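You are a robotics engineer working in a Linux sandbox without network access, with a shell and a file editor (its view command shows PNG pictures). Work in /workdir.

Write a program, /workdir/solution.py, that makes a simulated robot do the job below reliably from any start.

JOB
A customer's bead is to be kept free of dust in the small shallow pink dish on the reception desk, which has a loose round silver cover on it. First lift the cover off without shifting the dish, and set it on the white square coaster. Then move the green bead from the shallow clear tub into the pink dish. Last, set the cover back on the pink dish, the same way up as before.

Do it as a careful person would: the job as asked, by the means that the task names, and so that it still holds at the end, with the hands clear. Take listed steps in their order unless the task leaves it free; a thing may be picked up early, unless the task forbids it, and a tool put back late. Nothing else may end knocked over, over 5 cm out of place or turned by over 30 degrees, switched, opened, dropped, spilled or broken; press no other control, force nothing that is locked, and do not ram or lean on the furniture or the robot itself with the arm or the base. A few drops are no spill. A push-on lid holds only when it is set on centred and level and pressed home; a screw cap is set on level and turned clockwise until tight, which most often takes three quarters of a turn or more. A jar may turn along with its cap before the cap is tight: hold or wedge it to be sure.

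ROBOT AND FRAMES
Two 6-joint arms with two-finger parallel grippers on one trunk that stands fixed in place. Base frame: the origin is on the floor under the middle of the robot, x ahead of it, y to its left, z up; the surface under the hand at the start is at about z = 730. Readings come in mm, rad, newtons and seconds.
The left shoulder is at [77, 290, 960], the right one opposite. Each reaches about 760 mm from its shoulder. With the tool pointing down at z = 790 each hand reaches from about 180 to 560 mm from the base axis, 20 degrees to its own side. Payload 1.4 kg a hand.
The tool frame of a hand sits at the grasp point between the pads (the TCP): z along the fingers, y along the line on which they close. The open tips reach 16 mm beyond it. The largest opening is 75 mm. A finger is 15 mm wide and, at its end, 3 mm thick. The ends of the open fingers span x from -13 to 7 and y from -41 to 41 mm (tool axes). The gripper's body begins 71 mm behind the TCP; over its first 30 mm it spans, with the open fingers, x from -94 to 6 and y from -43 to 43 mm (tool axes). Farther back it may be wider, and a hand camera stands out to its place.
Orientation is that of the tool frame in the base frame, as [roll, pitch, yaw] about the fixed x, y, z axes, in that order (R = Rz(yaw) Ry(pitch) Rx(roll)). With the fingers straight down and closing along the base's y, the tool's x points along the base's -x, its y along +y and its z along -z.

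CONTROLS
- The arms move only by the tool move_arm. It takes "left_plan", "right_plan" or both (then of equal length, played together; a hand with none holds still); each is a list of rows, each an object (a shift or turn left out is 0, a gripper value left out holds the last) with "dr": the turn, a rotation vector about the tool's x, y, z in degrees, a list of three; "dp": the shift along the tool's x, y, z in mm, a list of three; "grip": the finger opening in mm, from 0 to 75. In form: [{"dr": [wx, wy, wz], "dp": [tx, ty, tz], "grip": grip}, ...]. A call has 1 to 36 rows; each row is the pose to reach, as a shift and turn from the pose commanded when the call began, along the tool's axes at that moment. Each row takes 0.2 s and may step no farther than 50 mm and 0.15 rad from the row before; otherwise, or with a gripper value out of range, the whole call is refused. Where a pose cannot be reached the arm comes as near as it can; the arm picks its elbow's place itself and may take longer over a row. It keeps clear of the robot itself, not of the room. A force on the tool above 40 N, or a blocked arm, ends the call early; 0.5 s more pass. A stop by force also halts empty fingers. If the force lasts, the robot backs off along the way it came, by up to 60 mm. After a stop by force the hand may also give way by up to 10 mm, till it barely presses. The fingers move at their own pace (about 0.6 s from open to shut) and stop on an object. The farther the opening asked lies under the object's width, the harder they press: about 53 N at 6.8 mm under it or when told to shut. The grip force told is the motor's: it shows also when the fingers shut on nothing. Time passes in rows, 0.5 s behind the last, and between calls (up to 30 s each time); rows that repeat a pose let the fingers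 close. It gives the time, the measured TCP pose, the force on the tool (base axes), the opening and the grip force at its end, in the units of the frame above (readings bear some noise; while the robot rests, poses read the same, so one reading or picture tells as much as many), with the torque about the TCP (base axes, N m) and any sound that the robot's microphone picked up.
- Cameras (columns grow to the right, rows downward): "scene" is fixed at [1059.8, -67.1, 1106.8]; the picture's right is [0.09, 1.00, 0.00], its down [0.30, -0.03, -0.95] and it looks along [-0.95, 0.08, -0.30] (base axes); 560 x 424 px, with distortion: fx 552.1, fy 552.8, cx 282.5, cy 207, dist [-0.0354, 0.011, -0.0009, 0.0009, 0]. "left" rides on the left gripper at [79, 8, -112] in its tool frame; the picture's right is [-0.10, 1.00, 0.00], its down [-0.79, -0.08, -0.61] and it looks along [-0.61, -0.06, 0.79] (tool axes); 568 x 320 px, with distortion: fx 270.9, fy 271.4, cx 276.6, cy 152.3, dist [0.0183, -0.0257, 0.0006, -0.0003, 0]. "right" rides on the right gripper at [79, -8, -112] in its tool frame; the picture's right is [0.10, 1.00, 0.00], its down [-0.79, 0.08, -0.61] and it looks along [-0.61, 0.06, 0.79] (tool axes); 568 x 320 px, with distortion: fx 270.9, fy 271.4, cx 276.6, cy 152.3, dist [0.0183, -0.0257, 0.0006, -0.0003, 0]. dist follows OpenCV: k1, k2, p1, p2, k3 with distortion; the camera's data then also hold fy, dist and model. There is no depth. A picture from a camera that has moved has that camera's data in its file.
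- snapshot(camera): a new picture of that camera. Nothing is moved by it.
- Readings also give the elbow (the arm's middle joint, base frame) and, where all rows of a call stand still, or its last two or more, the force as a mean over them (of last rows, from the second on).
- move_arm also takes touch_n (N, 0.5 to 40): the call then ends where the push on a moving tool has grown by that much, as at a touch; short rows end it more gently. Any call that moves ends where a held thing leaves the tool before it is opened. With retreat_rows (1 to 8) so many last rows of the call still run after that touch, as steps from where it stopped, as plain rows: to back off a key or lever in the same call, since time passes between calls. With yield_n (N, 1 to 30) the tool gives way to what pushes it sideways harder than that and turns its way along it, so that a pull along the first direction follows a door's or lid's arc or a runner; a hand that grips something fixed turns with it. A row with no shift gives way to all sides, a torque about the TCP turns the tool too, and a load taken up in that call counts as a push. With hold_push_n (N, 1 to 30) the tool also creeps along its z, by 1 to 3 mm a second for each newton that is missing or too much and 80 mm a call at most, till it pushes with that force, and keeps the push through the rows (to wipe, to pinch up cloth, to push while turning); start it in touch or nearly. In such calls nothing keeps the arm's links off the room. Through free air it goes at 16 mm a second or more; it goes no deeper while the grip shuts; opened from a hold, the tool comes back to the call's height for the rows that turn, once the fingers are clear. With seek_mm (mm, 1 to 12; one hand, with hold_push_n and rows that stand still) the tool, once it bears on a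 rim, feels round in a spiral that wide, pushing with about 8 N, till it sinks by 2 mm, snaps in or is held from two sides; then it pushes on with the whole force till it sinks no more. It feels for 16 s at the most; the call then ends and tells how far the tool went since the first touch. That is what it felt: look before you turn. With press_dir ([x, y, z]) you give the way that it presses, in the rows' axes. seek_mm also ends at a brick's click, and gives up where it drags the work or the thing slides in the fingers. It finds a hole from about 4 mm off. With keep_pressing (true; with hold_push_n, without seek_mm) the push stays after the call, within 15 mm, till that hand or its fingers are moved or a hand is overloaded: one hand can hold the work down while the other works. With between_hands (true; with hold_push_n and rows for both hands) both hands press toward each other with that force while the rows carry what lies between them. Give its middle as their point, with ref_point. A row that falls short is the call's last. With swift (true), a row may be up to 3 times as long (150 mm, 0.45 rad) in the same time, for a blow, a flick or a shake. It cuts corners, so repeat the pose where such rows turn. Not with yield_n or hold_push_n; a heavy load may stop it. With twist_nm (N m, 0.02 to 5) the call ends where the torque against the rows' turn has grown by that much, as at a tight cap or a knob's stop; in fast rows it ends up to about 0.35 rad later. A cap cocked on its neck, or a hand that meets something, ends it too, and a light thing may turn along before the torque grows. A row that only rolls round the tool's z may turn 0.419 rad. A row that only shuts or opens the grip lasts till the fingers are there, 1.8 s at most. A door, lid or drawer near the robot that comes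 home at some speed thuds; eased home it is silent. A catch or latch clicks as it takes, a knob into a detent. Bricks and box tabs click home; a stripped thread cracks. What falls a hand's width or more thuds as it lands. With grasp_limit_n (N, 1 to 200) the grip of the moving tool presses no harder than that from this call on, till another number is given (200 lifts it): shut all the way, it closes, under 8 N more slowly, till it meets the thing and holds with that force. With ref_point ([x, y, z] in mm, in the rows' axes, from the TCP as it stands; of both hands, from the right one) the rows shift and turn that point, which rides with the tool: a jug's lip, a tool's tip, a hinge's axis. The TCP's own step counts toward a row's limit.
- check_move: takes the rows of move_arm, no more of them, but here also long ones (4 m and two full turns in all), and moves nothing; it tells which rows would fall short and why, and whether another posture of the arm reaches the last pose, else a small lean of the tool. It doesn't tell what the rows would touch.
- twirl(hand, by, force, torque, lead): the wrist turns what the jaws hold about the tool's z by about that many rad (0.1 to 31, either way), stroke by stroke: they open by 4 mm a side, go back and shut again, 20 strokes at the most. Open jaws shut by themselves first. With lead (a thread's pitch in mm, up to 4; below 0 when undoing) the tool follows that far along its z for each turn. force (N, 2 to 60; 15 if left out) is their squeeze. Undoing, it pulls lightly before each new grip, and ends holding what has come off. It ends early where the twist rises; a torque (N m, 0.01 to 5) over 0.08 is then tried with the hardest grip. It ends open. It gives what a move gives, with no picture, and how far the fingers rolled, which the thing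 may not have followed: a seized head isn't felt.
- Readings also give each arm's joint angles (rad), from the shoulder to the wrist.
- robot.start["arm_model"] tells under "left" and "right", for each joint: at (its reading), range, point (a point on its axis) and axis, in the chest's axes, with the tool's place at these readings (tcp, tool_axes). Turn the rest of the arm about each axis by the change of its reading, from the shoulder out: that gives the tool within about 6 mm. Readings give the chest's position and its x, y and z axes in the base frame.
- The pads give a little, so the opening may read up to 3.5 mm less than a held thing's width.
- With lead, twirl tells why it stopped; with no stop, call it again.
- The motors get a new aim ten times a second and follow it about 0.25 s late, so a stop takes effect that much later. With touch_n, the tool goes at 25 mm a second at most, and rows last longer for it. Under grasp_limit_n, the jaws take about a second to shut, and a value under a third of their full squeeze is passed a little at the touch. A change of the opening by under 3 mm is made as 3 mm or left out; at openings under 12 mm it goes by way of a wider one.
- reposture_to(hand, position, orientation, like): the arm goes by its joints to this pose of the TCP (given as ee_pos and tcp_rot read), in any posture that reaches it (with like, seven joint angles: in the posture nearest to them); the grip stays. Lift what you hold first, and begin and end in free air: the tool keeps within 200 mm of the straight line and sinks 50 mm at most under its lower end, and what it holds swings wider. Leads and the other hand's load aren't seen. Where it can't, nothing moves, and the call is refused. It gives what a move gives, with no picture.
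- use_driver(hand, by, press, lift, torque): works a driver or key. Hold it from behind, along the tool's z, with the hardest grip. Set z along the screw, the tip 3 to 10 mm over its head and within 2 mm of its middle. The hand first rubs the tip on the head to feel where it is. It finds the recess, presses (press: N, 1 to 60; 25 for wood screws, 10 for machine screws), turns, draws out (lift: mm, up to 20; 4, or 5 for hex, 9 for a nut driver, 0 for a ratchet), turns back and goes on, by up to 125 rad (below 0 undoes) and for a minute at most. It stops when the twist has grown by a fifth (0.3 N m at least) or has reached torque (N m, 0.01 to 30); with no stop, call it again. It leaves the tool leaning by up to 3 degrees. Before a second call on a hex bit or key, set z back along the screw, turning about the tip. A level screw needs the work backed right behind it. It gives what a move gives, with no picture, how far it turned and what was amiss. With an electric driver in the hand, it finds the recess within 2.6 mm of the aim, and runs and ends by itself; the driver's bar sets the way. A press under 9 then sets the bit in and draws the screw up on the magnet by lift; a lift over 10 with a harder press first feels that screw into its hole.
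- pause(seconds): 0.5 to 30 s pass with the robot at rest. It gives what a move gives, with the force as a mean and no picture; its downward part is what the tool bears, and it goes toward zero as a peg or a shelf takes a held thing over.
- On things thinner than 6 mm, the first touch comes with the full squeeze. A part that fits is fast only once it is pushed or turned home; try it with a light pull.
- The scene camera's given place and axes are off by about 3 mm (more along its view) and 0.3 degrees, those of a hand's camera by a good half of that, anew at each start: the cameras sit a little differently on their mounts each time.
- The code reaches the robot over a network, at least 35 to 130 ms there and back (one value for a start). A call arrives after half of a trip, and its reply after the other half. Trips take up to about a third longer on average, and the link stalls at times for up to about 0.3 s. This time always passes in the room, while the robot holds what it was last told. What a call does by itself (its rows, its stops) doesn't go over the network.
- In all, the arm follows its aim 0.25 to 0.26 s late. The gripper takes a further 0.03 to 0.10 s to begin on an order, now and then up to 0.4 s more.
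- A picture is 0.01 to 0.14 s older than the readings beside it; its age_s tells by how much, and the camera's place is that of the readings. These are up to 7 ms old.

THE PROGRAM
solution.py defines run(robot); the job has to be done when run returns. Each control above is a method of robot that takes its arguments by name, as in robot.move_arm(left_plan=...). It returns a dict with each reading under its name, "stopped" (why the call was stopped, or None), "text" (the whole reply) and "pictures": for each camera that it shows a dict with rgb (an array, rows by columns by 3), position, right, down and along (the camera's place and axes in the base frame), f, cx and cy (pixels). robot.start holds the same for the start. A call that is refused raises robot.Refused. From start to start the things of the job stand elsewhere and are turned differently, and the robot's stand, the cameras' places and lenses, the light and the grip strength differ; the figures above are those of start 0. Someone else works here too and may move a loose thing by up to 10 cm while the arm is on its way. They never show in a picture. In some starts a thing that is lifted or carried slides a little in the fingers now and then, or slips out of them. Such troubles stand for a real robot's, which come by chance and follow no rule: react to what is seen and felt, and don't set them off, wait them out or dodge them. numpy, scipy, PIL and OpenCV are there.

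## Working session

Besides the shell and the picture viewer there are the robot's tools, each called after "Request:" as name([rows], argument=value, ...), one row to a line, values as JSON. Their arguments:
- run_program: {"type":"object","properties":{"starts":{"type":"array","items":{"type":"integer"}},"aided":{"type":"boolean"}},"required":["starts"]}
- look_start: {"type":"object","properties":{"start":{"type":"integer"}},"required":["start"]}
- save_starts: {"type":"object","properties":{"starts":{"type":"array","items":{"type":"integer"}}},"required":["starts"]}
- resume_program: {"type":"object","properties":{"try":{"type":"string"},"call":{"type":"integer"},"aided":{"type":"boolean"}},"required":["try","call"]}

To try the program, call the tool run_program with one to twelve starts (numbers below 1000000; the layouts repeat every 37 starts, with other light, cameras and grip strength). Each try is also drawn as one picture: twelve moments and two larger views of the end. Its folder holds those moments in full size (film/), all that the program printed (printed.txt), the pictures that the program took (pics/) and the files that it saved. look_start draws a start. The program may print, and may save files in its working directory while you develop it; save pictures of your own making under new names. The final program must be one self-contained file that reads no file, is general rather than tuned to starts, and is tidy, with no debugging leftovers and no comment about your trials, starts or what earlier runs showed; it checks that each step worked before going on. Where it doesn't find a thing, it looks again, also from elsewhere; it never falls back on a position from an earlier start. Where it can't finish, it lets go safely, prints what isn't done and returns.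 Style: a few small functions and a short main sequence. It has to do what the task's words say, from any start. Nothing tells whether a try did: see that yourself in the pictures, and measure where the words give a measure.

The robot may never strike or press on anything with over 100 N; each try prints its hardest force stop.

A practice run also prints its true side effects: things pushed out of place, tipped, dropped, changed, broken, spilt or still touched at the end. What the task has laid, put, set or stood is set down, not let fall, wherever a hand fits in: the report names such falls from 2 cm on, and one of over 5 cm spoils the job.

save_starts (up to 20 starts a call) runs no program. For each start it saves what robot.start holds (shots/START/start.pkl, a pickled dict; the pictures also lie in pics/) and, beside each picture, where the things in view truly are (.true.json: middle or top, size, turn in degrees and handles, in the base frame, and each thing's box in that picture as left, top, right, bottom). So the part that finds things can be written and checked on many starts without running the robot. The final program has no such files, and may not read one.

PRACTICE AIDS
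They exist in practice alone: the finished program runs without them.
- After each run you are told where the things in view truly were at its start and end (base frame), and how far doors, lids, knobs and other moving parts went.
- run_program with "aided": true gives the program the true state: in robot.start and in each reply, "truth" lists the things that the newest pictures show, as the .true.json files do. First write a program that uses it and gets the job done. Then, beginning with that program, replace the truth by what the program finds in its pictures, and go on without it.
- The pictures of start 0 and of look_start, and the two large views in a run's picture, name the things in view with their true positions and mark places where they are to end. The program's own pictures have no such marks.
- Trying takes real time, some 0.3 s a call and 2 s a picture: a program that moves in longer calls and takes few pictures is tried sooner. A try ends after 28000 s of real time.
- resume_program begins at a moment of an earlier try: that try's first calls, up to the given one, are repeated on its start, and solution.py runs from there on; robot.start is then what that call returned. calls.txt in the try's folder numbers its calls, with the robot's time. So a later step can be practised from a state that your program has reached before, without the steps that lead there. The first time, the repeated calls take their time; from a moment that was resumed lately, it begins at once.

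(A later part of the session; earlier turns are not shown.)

View /workdir/dev/scenes0.png

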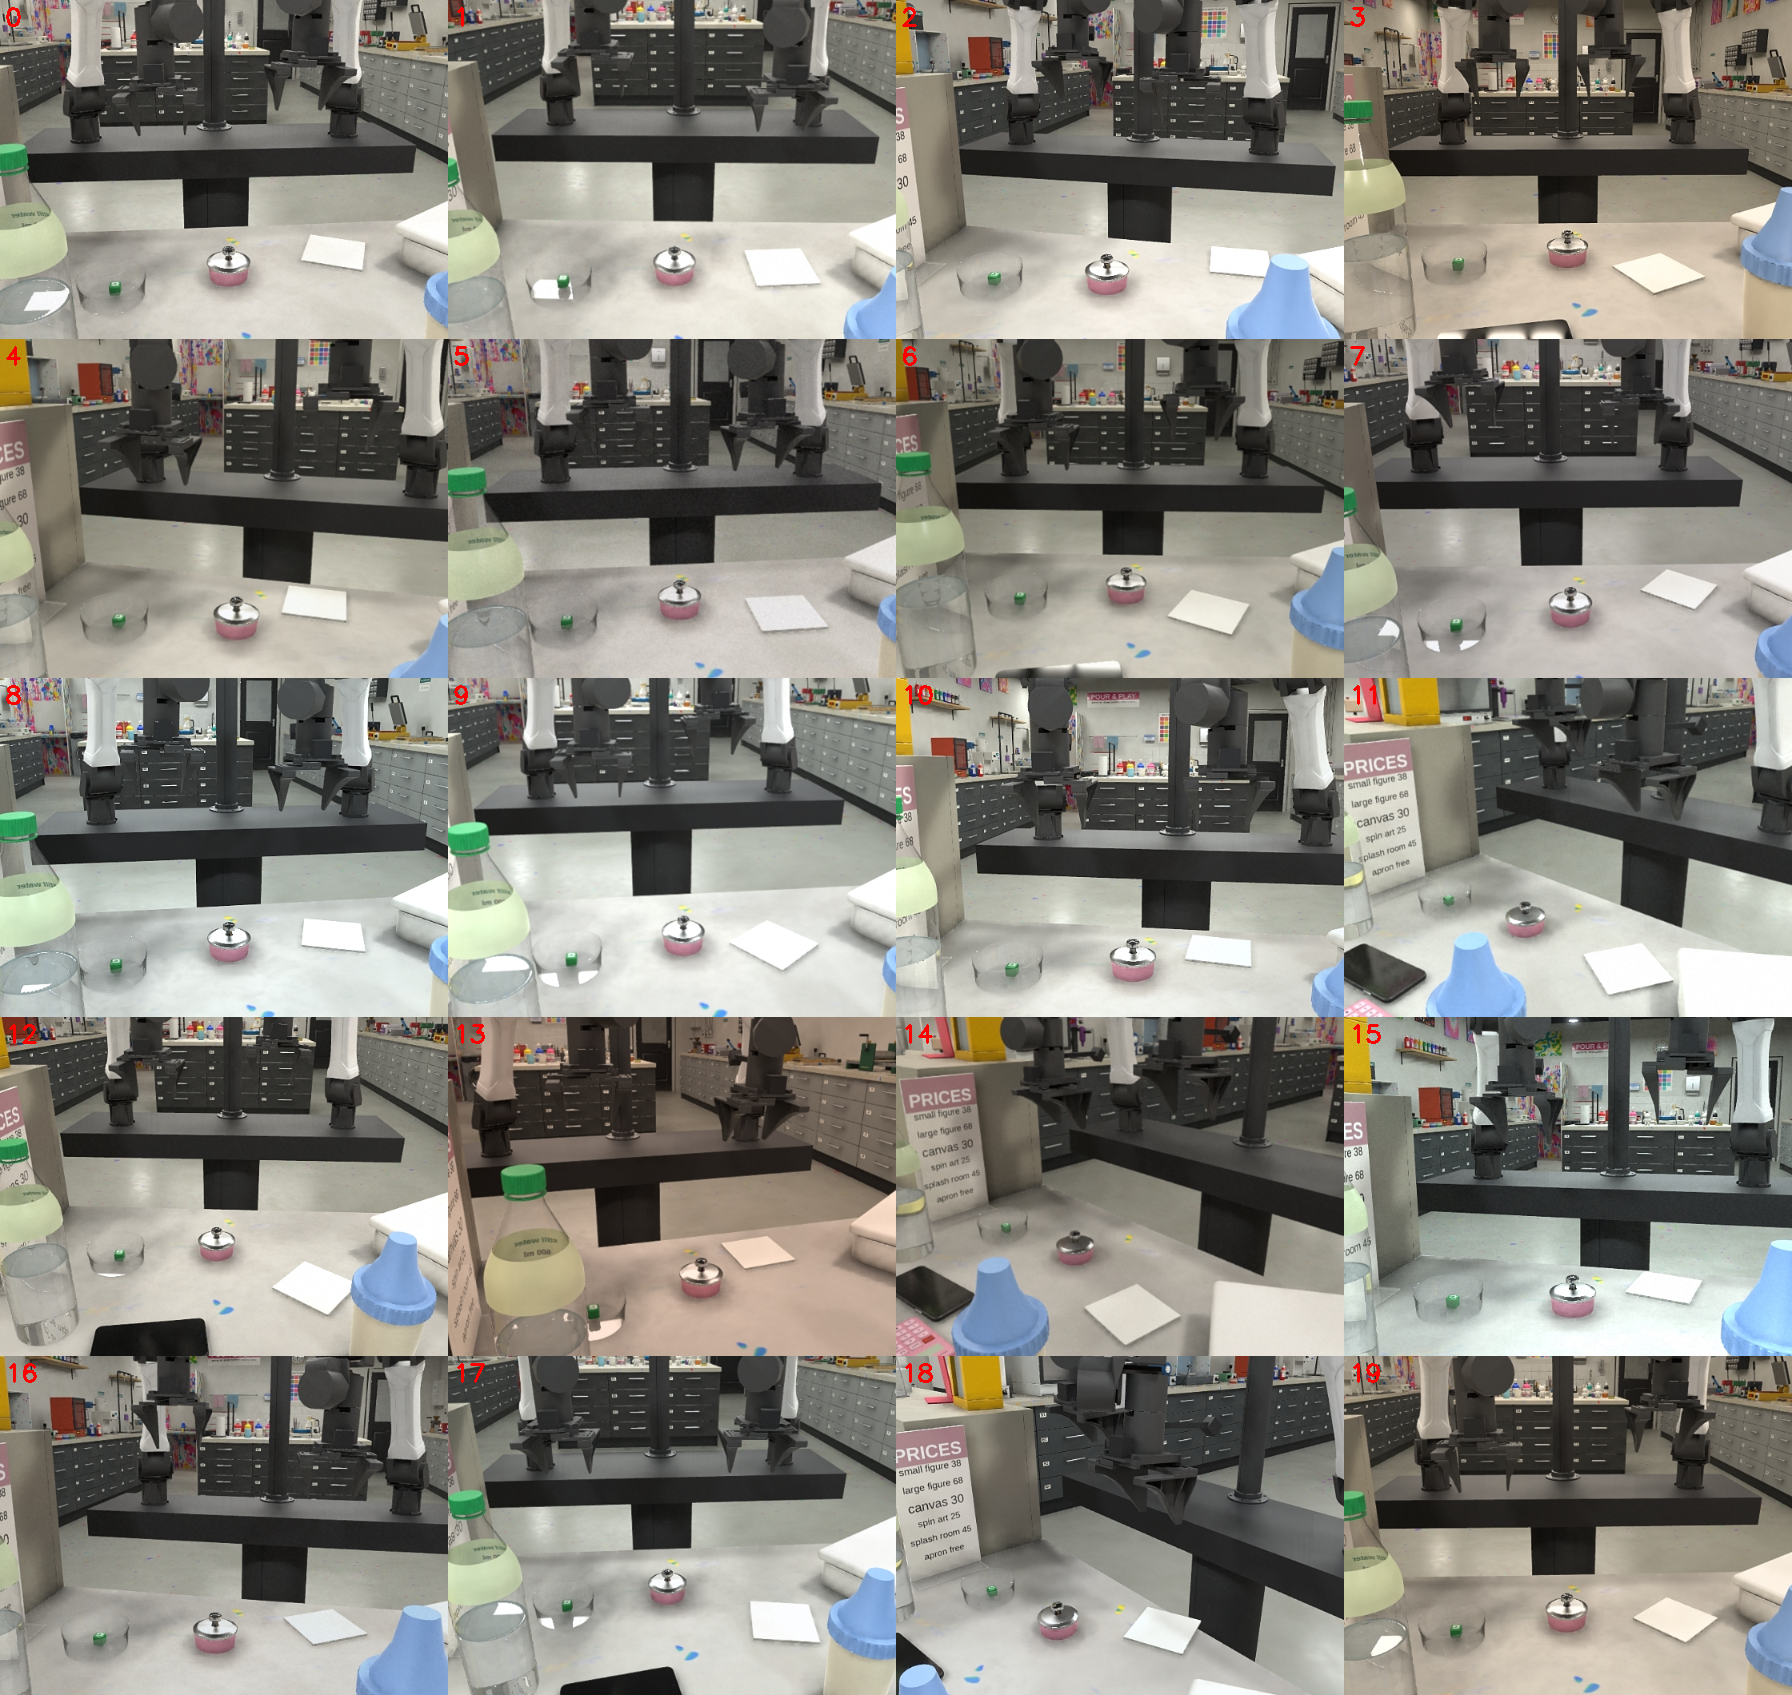

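View /workdir/dev/scenes1.png

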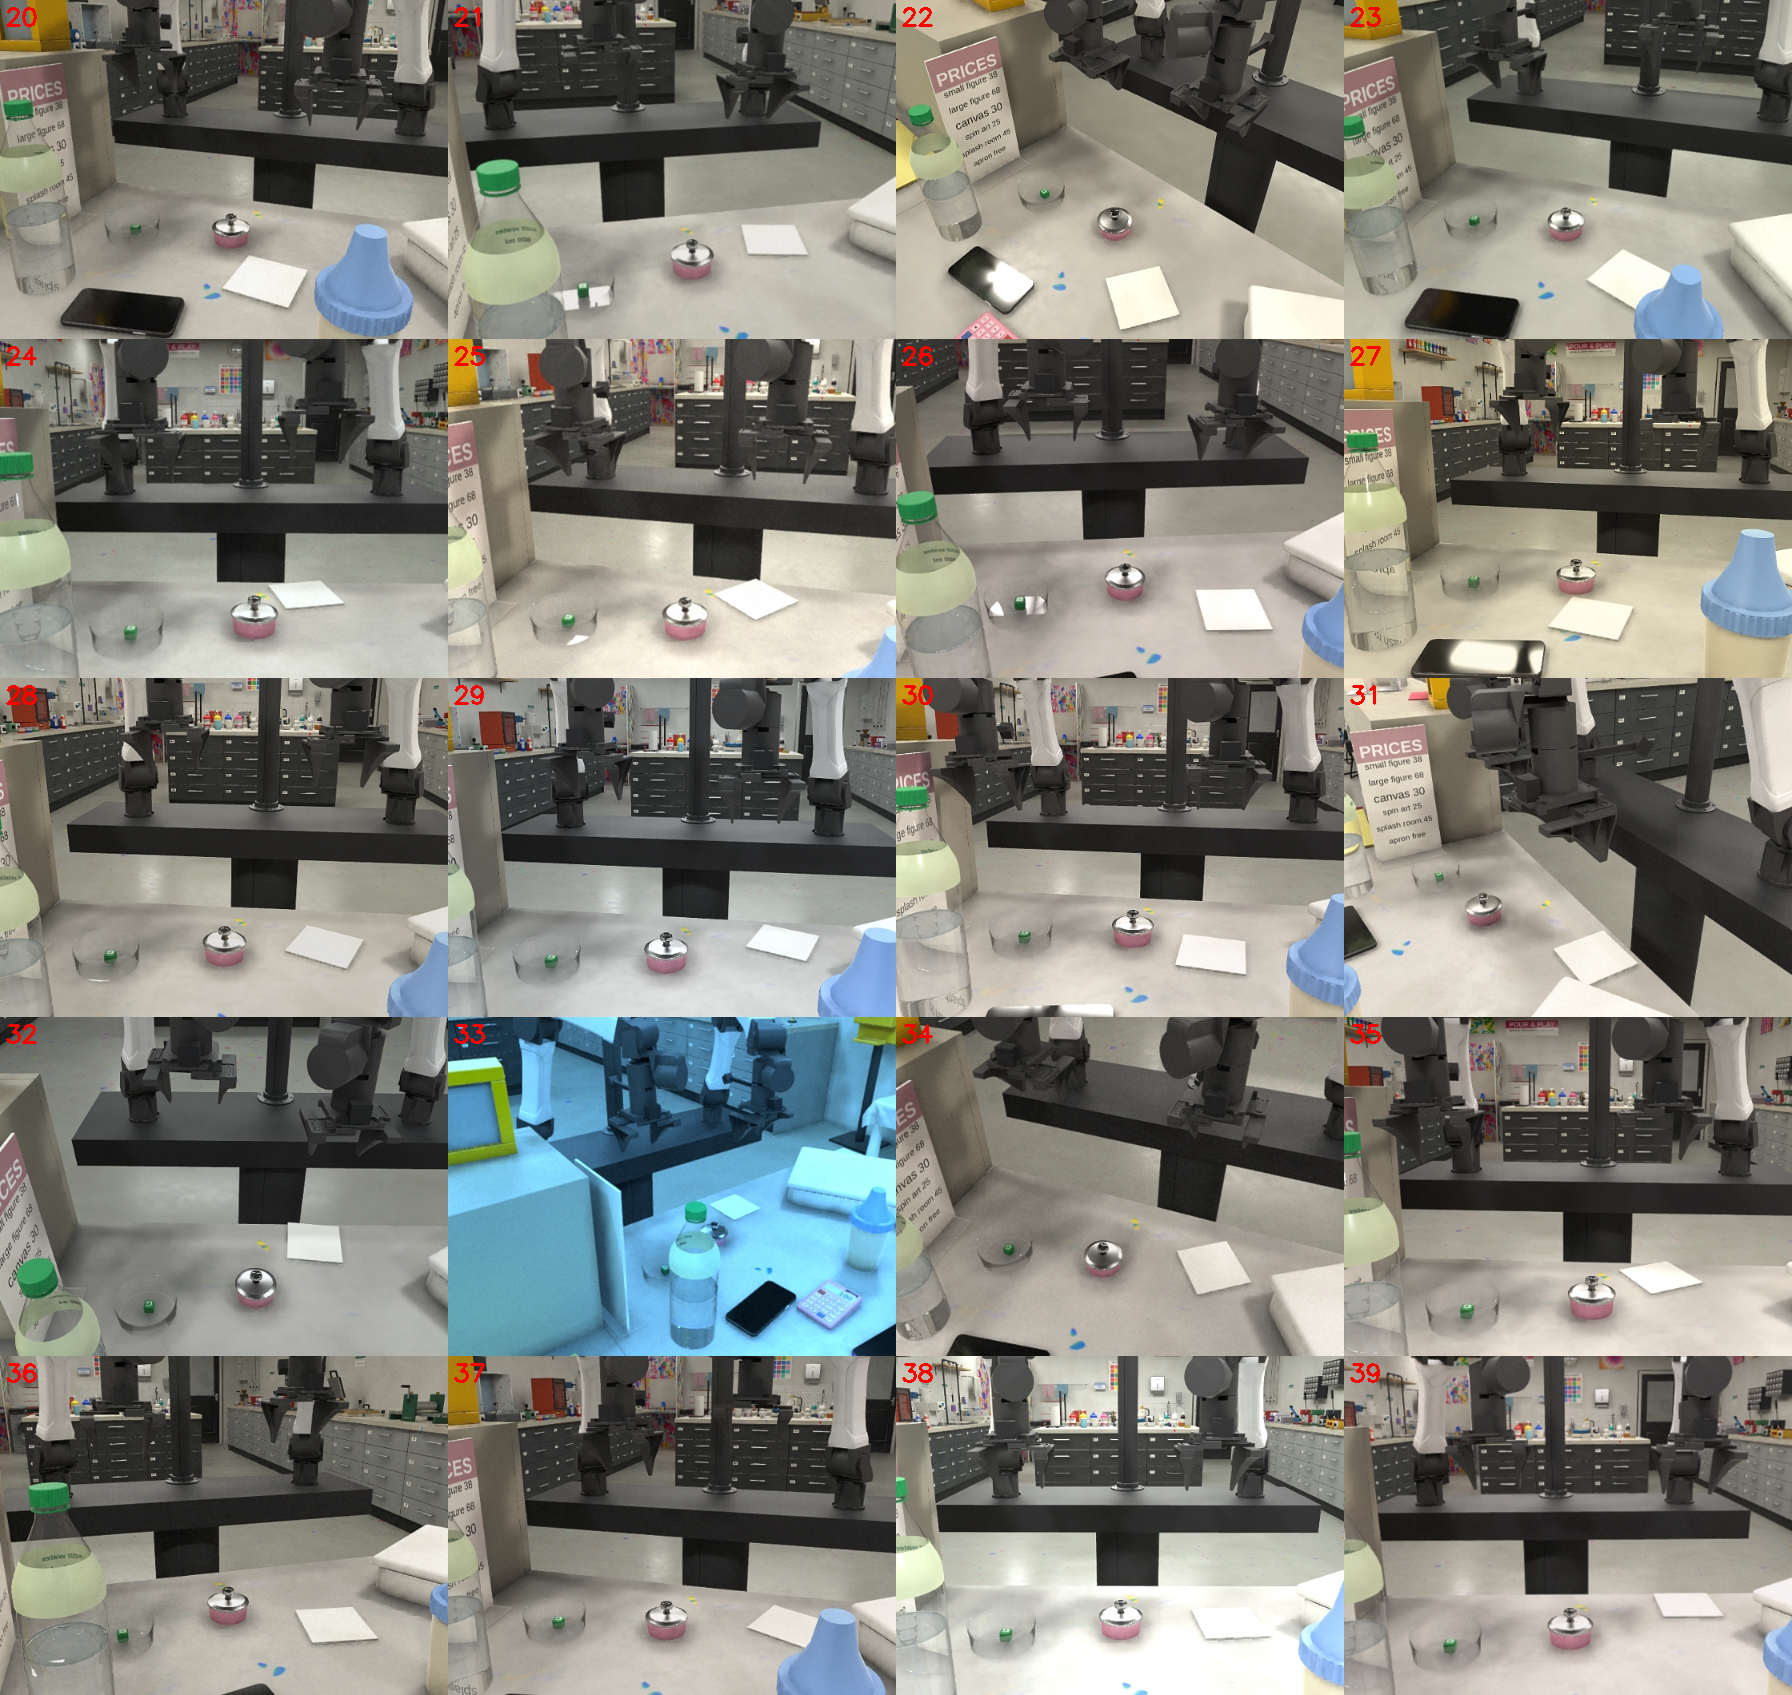

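```bash
cd /workdir; python3 -c "
import pickle,numpy as np,cv2,json
ims=[]
for s in [0,3,10,15,18,32]:
    d=pickle.load(open(f'shots/{s}/start.pkl','rb'))
    im=d['pictures']['scene']['rgb'][:,:,::-1].copy()
    T={t['name']:t for t in json.load(open(f'shots/{s}/pics/000_scene.true.json'))['things']}
    b=T['plug']['box']; cx=(b[0]+b[2])//2; cy=(b[1]+b[3])//2+8
    ims.append(cv2.resize(im[cy-36:cy+36,cx-40:cx+40],None,fx=6,fy=6,interpolation=cv2.INTER_CUBIC))
cv2.imwrite('dev/z.png',np.vstack([np.hstack(ims[:3]),np.hstack(ims[3:])]))
"
```

```text
(no output)
```

View /workdir/dev/z.png

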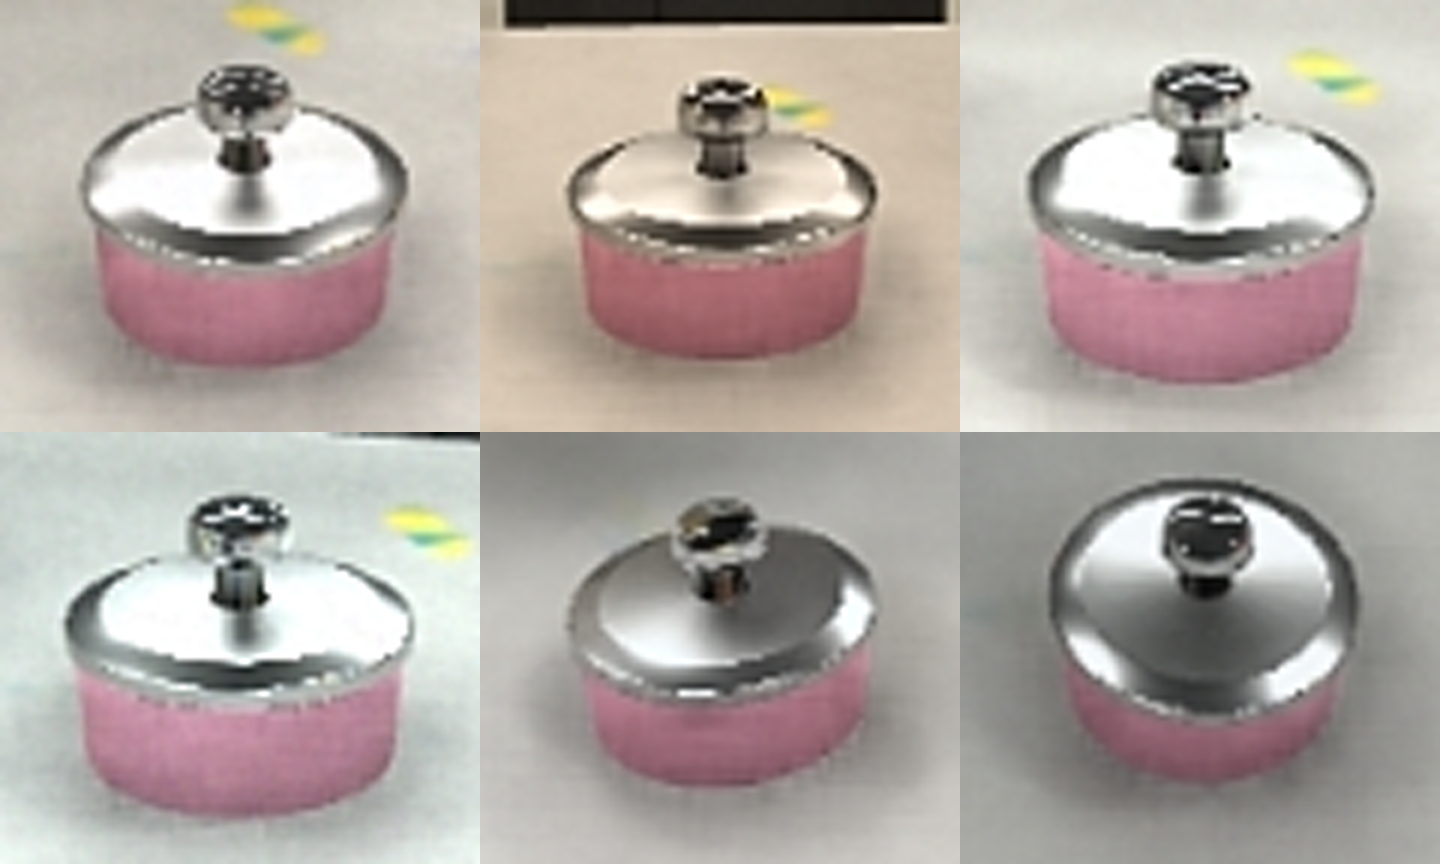

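```bash
cd /workdir; python3 -c "
import pickle,numpy as np,cv2
ims=[]
for s in [0,5,9,13,18,27,33,38]:
  for c in ['right','left']:
    d=pickle.load(open(f'shots/{s}/start.pkl','rb'))
    im=d['pictures'][c]['rgb'][:,:,::-1].copy()
    print(s,c,im.shape,d['pictures'][c]['f'],d['pictures'][c]['cx'],d['pictures'][c]['cy'])
    im=cv2.resize(im,(454,256))
    cv2.putText(im,str(s)+c[0],(5,25),0,0.8,(0,0,255),2)
    ims.append(im)
cv2.imwrite(f'dev/z.png',np.vstack([np.hstack(ims[i*4:i*4+4]) for i in range(4)]))
"
```

```text
0 right (320, 568, 3) 270.9 276.6 152.3
0 left (320, 568, 3) 270.9 276.6 152.3
5 right (320, 568, 3) 270.9 276.6 152.3
5 left (320, 568, 3) 270.9 276.6 152.3
9 right (320, 568, 3) 270.9 276.6 152.3
9 left (320, 568, 3) 270.9 276.6 152.3
13 right (320, 568, 3) 270.9 276.6 152.3
13 left (320, 568, 3) 270.9 276.6 152.3
18 right (320, 568, 3) 270.9 276.6 152.3
18 left (320, 568, 3) 270.9 276.6 152.3
27 right (320, 568, 3) 270.9 276.6 152.3
27 left (320, 568, 3) 270.9 276.6 152.3
33 right (320, 568, 3) 270.9 276.6 152.3
33 left (320, 568, 3) 270.9 276.6 152.3
38 right (320, 568, 3) 270.9 276.6 152.3
38 left (320, 568, 3) 270.9 276.6 152.3
```

View /workdir/dev/z.png

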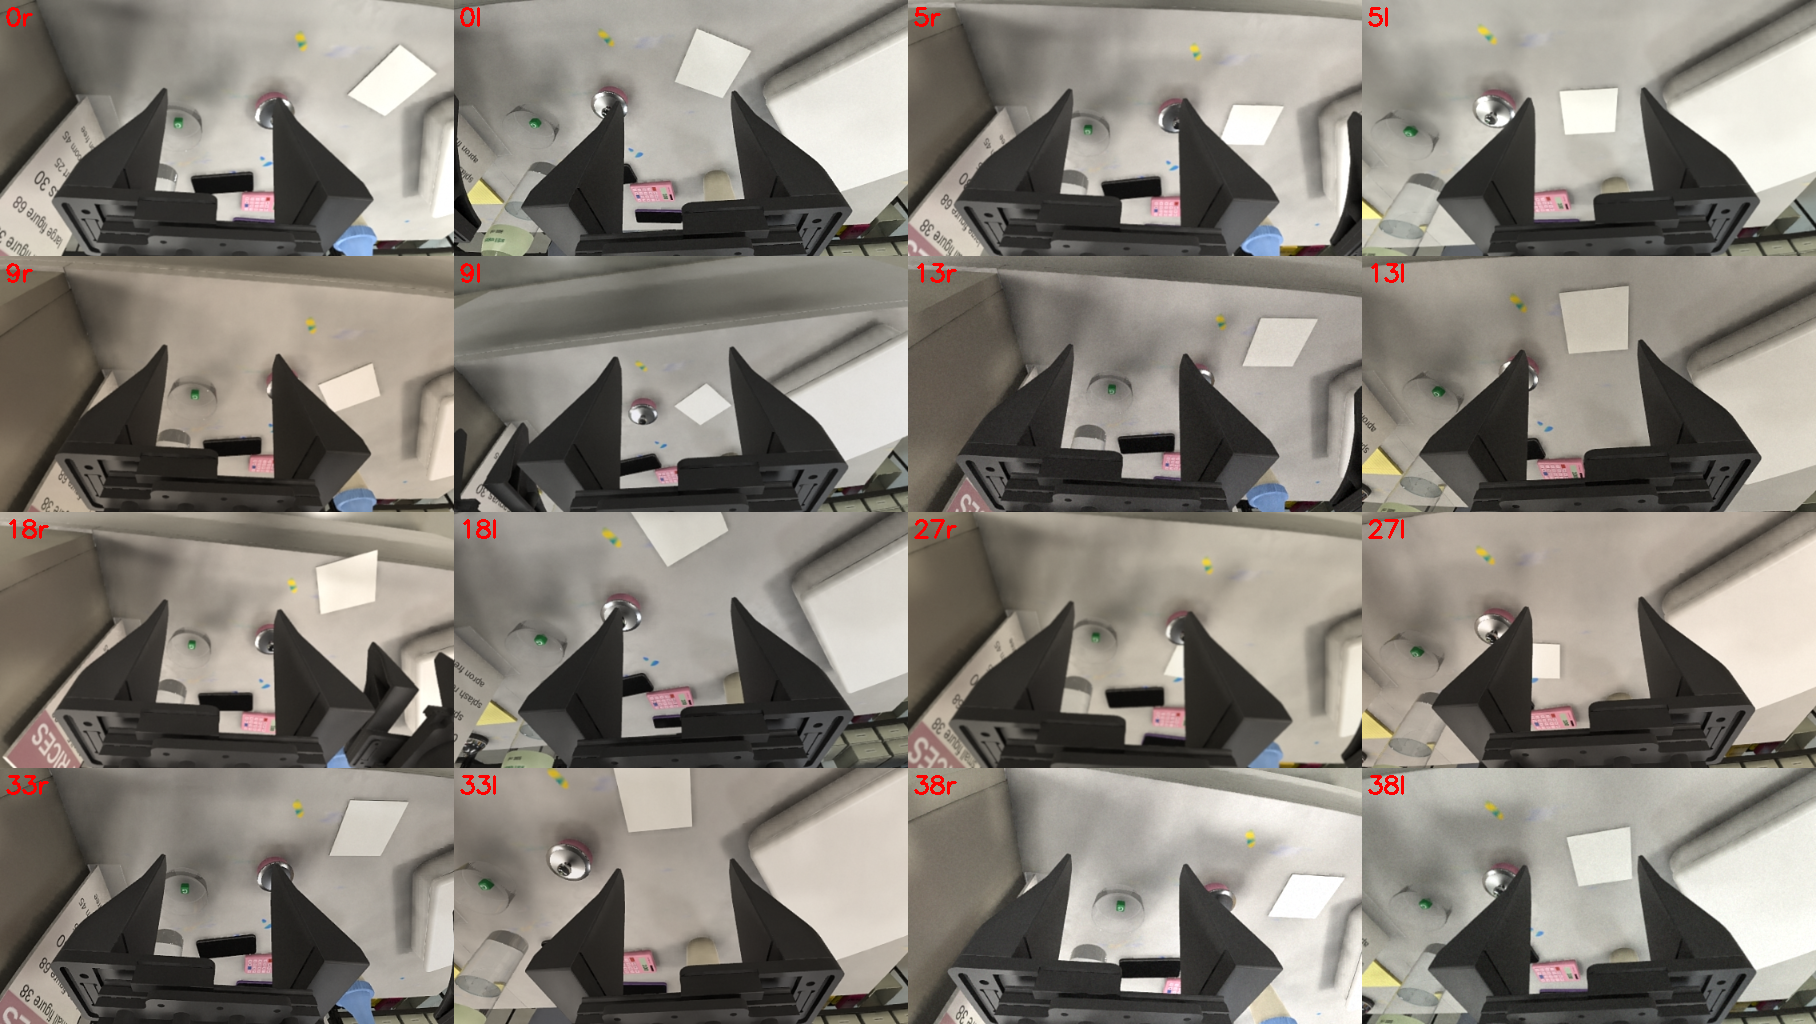

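```bash
cd /workdir; cat > dev/kin.py <<'EOF'
import numpy as np, pickle
from scipy.spatial.transform import Rotation as Rot
from scipy.optimize import least_squares
M=pickle.load(open('/workdir/shots/0/start.pkl','rb'))['arm_model']
def fk(hand,q,M=M):
    m=M[hand]; R=np.eye(3); t=np.zeros(3); pts=[]
    for i in range(7):
        a=np.array(m['axis'][i]); p=np.array(m['point'][i])
        pts.append(R@p+t+[0,0,960])
        Ri=Rot.from_rotvec(a*(q[i]-m['at'][i])).as_matrix()
        t=t+R@(p-Ri@p); R=R@Ri
    return R@np.array(m['tcp'])+t+[0,0,960], R@np.array(m['tool_axes']).T, pts
def ori(psi,tilt):
    return (Rot.from_euler('z',psi,degrees=True)*Rot.from_euler('y',-tilt,degrees=True)).as_matrix()@np.diag([-1.,1,-1])
def ik(hand,p,R):
    m=M[hand]; idx=[0,1,3,4,5,6]
    lo=np.array(m['range'])[idx,0]; hi=np.array(m['range'])[idx,1]
    def f(x):
        q=np.zeros(7); q[idx]=x
        pp,RR,_=fk(hand,q)
        return np.r_[pp-p,300*Rot.from_matrix(RR@R.T).as_rotvec()]
    r=least_squares(f,np.array(m['at'])[idx],bounds=(lo,hi))
    return r.x,np.linalg.norm(r.fun)
if __name__=='__main__':
    np.set_printoptions(precision=2,suppress=True)
    for z in [755,780,860]:
      for tilt in [0,10,15,20,25,30,40,50]:
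        ok=[r for r in range(150,760,10) if ik('left',np.array([60+r*.8,300-r*.6,z]),ori(-36.87,tilt))[1]<.5]
        print(z,tilt,ok[0],ok[-1],ik('left',np.array([60+500*.8,300-500*.6,z]),ori(-36.87,tilt))[0])
EOF
python3 dev/kin.py
cat > solution.py <<'EOF'
import pickle
import numpy as np
from scipy.spatial.transform import Rotation as Rot
np.set_printoptions(precision=1, suppress=True, linewidth=200)
LOG=[]
BASE={'left':np.array([60.,300]),'right':np.array([60.,-300])}
def ori(psi,tilt):
    return (Rot.from_euler('z',psi,degrees=True)*Rot.from_euler('y',-tilt,degrees=True)).as_matrix()@np.diag([-1.,1,-1])
class Arm:
    def __init__(s,robot,hand):
        s.robot=robot; s.hand=hand; s.read(robot.start); s.cp=s.p.copy(); s.cR=s.R.copy()
    def read(s,r):
        s.r=r; s.p=np.array(r[s.hand+'_ee_pos']); s.R=Rot.from_euler('xyz',r[s.hand+'_tcp_rot']).as_matrix()
    def cmd(s,p,R,grip=None,step=30,hold=0,**kw):
        dp=s.cR.T@(p-s.cp); dr=Rot.from_matrix(s.cR.T@R).as_rotvec()
        n=int(max(1,np.ceil(np.linalg.norm(dp)/step),np.ceil(np.linalg.norm(dr)/.1)))
        rows=[{'dp':(dp*min(1,(i+1)/n)).tolist(),'dr':np.degrees(dr*min(1,(i+1)/n)).tolist()} for i in range(n+hold)]
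        if grip is not None:
            for r in rows: r['grip']=grip
        r=s.robot.move_arm(**{s.hand+'_plan':rows},**kw); s.cp=p.copy(); s.cR=R.copy(); s.read(r)
        LOG.append(('move',s.hand,p.copy(),R.copy(),r))
        print(s.hand,'t',r['t'],'cmd',p,'err',s.p-p,'rot',np.degrees(Rot.from_matrix(s.R@R.T).as_rotvec()),'F',r[s.hand+'_wrist_force'],'op',r[s.hand+'_opening'],r[s.hand+'_grasp_force'],r['stopped'],list(r.get('pictures',{})))
        return r
    def go(s,p,R,grip=None,n=2,**kw):
        p=np.array(p,float)
        for i in range(n+1):
            if i and np.linalg.norm(p-s.p)<1: break
            s.cmd(s.cp+p-s.p,R@s.R.T@s.cR if i<2 else s.cR,grip,**kw)
        print('   -> off',s.p-p)
    def snap(s,tag,cam=None):
        r=s.robot.snapshot(camera=cam or s.hand); LOG.append(('snap',s.hand,tag,s.r,r))
        print('snap',tag,[(t['name'],t['centre'],t.get('tilt')) for t in truth(r).values() if t['name'] in('plug','letter bead','resin mould')])
        return r
def truth(r):
    t=r.get('truth') or []
    if isinstance(t,dict): t=t.get('things',[])
    return {x['name']:x for x in t}
def run(robot):
    try: main(robot)
    finally: pickle.dump((robot.start,LOG),open('log.pkl','wb'))
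def main(robot):
    T=truth(robot.start); print(type(robot.start['truth']))
    L=Arm(robot,'left'); Rr=Arm(robot,'right')
    d=np.array(T['resin mould']['centre'][:2]); c=np.array(T['blank coaster']['centre'][:2]); b=np.array(T['letter bead']['centre'][:2])
    def head(h,p): v=p-BASE[h]; return np.degrees(np.arctan2(v[1],v[0]))
    tilt=22
    Rr.go([330,-240,900],ori(10,tilt),n=0)
    R=ori(head('left',d),tilt)
    def tcp(xy,z,R): return np.r_[xy,z]-R@[0,0,9]
    L.go(tcp(d,900,R),R,50); L.snap('d900')
    L.go(tcp(d,840,R),R); L.snap('d840')
    L.go(tcp(d,800,R),R); L.snap('d800'); L.snap('d800s','scene')
    L.go(tcp(d,777,R),R,step=8); r=L.snap('d777'); L.snap('d777s','scene'); print(r['text'])
    r=L.cmd(L.cp,L.cR,0,hold=5,grasp_limit_n=25); print(r['text']); L.snap('grip'); L.snap('grips','scene'); L.snap('gripr','right')
    L.go(tcp(d,790,R),R,step=8); L.snap('lift790')
    L.go(tcp(d,820,R),R,step=8); L.snap('lift820')
    Rc=ori(head('left',c),tilt)
    L.go(tcp(c,820,Rc),Rc); L.snap('c820')
    L.go(tcp(c,772,Rc),Rc,step=10); L.snap('c772')
    for i in range(9): L.cmd(L.cp-[0,0,2.5],L.cR)
    L.snap('cdown')
    L.cmd(L.cp,L.cR,50,hold=3); L.snap('copen')
    L.go(tcp(c,790,Rc),Rc,step=10); L.snap('c790')
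    L.go(tcp(c,880,Rc),Rc); L.snap('c880')
    L.go([300,220,900],ori(-15,tilt),n=0)
    R=ori(0,tilt)
    Rr.go(tcp(b,870,R),R,42); Rr.snap('b870')
    Rr.go(tcp(b,800,R),R); Rr.snap('b800')
    Rr.go(tcp(b,770,R),R,step=10); Rr.snap('b770')
    Rr.go(tcp(b,746,R),R,step=8); Rr.snap('b746'); Rr.snap('b746s','scene')
    Rr.cmd(Rr.cp,Rr.cR,0,hold=5,grasp_limit_n=25); Rr.snap('bgrip')
    Rr.go(tcp(b,820,R),R,step=10); Rr.snap('blift')
    R=ori(head('right',d),tilt)
    Rr.go(tcp(d,820,R),R); Rr.snap('bd820')
    Rr.go(tcp(d,775,R),R,step=10); Rr.snap('bd775'); Rr.snap('bd775s','scene')
    Rr.go(tcp(d,755,R),R,step=8)
    for i in range(8): Rr.cmd(Rr.cp-[0,0,2.5],Rr.cR)
    Rr.snap('bddown')
    Rr.cmd(Rr.cp,Rr.cR,24,hold=3); Rr.snap('bdopen')
    Rr.go(tcp(d,820,R),R,step=10); Rr.snap('bdup'); Rr.snap('ends','scene')
EOF
```

```text
755 0 150 490 [ 0.64  1.5   0.24  1.38  1.57 -0.  ]
755 10 150 530 [ 0.64  1.14  0.96  0.87  1.57 -0.  ]
755 15 150 550 [ 0.64  1.04  1.17  0.68  1.57 -0.  ]
755 20 150 570 [ 0.64  0.95  1.34  0.5   1.57 -0.  ]
755 25 160 590 [ 0.64  0.89  1.48  0.33  1.57 -0.  ]
755 30 190 610 [ 0.64  0.84  1.62  0.16  1.57 -0.  ]
755 40 230 650 [ 0.64  0.77  1.84 -0.17  1.57 -0.  ]
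755 50 260 690 [ 0.64  0.76  2.02 -0.51  1.57 -0.  ]
780 0 150 480 [ 0.64  1.45  0.24  1.43  1.57 -0.  ]
780 10 150 530 [ 0.64  1.1   0.93  0.94  1.57 -0.  ]
780 15 150 550 [ 0.64  0.99  1.14  0.74  1.57 -0.  ]
780 20 150 570 [ 0.64  0.91  1.32  0.57  1.57 -0.  ]
780 25 150 590 [ 0.64  0.84  1.47  0.4   1.57 -0.  ]
780 30 170 610 [ 0.64  0.78  1.6   0.23  1.57 -0.  ]
780 40 220 650 [ 0.64  0.71  1.84 -0.1   1.57 -0.  ]
780 50 260 690 [ 0.64  0.68  2.02 -0.44  1.57 -0.  ]
860 0 150 470 [ 0.64  1.28  0.28  1.54  1.57 -0.  ]
860 10 150 510 [ 0.64  1.06  0.7   1.21  1.57 -0.  ]
860 15 150 530 [ 0.64  0.91  0.97  1.    1.57 -0.  ]
860 20 150 550 [ 0.64  0.81  1.17  0.81  1.57 -0.  ]
860 25 150 580 [ 0.64  0.72  1.34  0.65  1.57 -0.  ]
860 30 150 600 [ 0.64  0.65  1.49  0.48  1.57 -0.  ]
860 40 150 640 [ 0.64  0.53  1.75  0.16  1.57 -0.  ]
860 50 160 680 [ 0.64  0.47  1.97 -0.17  1.57 -0.  ]
```

Request:
run_program(starts=[0], aided=true)

```text
start 0: the program ran to its end; ended at 86 s after 106 calls; force stops 0; side effects: none; picture: runs/003_start0/film.png
truly, at the start (base frame, mm): plug middle [450.0, -10.0, 766.0], turned -90.0 degrees; blank coaster middle [391.0, 181.0, 732.0], turned 66.0 degrees; letter bead middle [490.0, -180.0, 742.0], turned -90.0 degrees; resin mould middle [450.0, -10.0, 741.0], turned -90.0 degrees; lidded tub middle [494.0, -184.0, 749.0], turned -90.0 degrees; price stand middle [520.0, -323.0, 880.0], turned -178.0 degrees; lid middle [659.0, -234.0, 993.0], turned -90.0 degrees; water bottle middle [659.0, -234.0, 864.0], turned -90.0 degrees; drink flask lid middle [712.0, 207.0, 878.0], turned -90.0 degrees; mobile phone middle [686.0, -83.0, 734.0], turned 10.0 degrees; craft case lid middle [498.0, 469.0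, 791.0], turned to -0.0 degrees (shut 0.0, open 115.0)
truly, at the end (base frame, mm): plug middle [393.0, 179.0, 747.0], turned -71.0 degrees; blank coaster middle [391.0, 181.0, 732.0], turned 66.0 degrees; letter bead middle [451.0, -9.0, 742.0], turned -56.0 degrees; resin mould middle [449.0, -10.0, 741.0], turned -90.0 degrees; lidded tub middle [494.0, -184.0, 749.0], turned -90.0 degrees; mobile phone middle [686.0, -83.0, 734.0], turned 10.0 degrees; water bottle middle [659.0, -234.0, 864.0], turned -90.0 degrees; calculator middle [759.0, 31.0, 738.0], turned 5.0 degrees; price stand middle [520.0, -323.0, 880.0], turned -178.0 degrees; craft case lid middle [498.0, 469.0, 791.0], turned to -0.0 degrees (shut 0.0, open 115.0); drink flask lid middle [712.0, 207.0, 878.0], turned -90.0 degrees; drink flask middle [712.0, 207.0, 793.0], turned -90.0 degrees; lid middle [659.0, -234.0, 993.0], turned -90.0 degrees; craft case middle [498.0, 469.0, 755.0], turned -58.0 degrees
truly, parts that move: craft case lid turns from 0 (shut) to 115 (open) degrees: -0 at the start, -0 to -0 on the way, -0 at the end
plug', [393.0, 179.0, 747.0], 0), ('letter bead', [452.0, -9.0, 771.0], 1), ('resin mould', [449.0, -10.0, 741.0], 0)]
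right t 71.0 cmd [445.2 -13.2 755.2] err [ 1.4 -0.   6.1] rot [ 0.3 -0.5 -0.3] F [-3.9, -3.0, 2.7] op 15.2 25.6 None []
right t 71.8 cmd [445.9 -12.  757.2] err [ 0.4 -0.   4.7] rot [ 0.2 -0.4 -0.1] F [-2.3, -0.7, -0.4] op 15.2 25.0 None []
right t 72.8 cmd [446.9 -12.  758.7] err [ 0.3 -0.8  3.6] rot [ 0.1 -0.4 -0.2] F [-3.2, -2.3, 0.2] op 15.2 25.5 None []
   -> off [-0.1 -0.8 -1. ]
right t 73.6 cmd [446.9 -12.  756.2] err [-0.7 -1.   3.5] rot [-0.1 -0.1 -0.2] F [-3.3, -2.3, 0.8] op 15.2 25.2 None []
right t 74.3 cmd [446.9 -12.  753.7] err [-0.9 -1.2  2.7] rot [-0.2  0.1 -0.2] F [-3.6, -3.2, 0.9] op 15.2 25.7 None []
right t 75.2 cmd [446.9 -12.  751.2] err [-0.  -0.4  4.2] rot [-0.1 -0.1 -0.2] F [-3.1, -1.6, 1.7] op 15.2 25.6 None []
right t 75.9 cmd [446.9 -12.  748.7] err [-0.2 -0.1  5.8] rot [-0.1 -0.1 -0.2] F [-4.4, -2.5, 2.8] op 15.2 25.3 None []
right t 76.7 cmd [446.9 -12.  746.2] err [ 0.2 -0.5  8.2] rot [-0.1 -0.1 -0.2] F [-5.0, -1.9, 3.6] op 15.2 24.8 None []
right t 77.5 cmd [446.9 -12.  743.7] err [ 0.2 -0.4 10.6] rot [-0.1 -0.1 -0.2] F [-3.6, -2.7, 3.7] op 15.2 25.7 None []
right t 78.3 cmd [446.9 -12.  741.2] err [ 0.3 -0.3 13. ] rot [-0.1 -0.1 -0.2] F [-4.4, -3.8, 5.4] op 15.2 25.9 None []
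right t 79.1 cmd [446.9 -12.  738.7] err [ 0.2  0.1 15.3] rot [-0.1 -0.1 -0.2] F [-3.1, -3.0, 6.1] op 15.2 25.3 None []
snap bddown [('plug', [393.0, 179.0, 747.0], 0), ('letter bead', [451.0, -9.0, 742.0], 0), ('resin mould', [449.0, -10.0, 741.0], 0)]
right t 81.2 cmd [446.9 -12.  738.7] err [ 0.3 -0.2 16.1] rot [-0.1 -0.1 -0.2] F [-0.4, -0.5, 0.9] op 24.2 0.0 None []
snap bdopen [('plug', [393.0, 179.0, 747.0], 0), ('letter bead', [451.0, -9.0, 742.0], 0), ('resin mould', [449.0, -10.0, 741.0], 0)]
right t 83.4 cmd [447.  -11.8 812.2] err [-2.7 -3.7 -9. ] rot [-0.8  0.7 -0. ] F [-1.2, -0.7, -2.2] op 24.2 0.1 None []
right t 84.6 cmd [450.   -8.3 837.4] err [-1.8 -3.2 -8.8] rot [-0.9  1.   0.1] F [-0.4, -1.2, -1.9] op 24.2 0.1 None []
right t 85.4 cmd [449.1  -8.8 837.1] err [-0.6 -2.  -6.5] rot [-0.7  0.8  0.2] F [4.1, 1.6, -1.7] op 24.2 0.0 None []
   -> off [1.2 1.2 2.3]
snap bdup [('plug', [393.0, 179.0, 747.0], 0), ('letter bead', [451.0, -9.0, 742.0], 0), ('resin mould', [449.0, -10.0, 741.0], 0)]
snap ends [('plug', [393.0, 179.0, 747.0], 0), ('letter bead', [451.0, -9.0, 742.0], 0), ('resin mould', [449.0, -10.0, 741.0], 0)]
```

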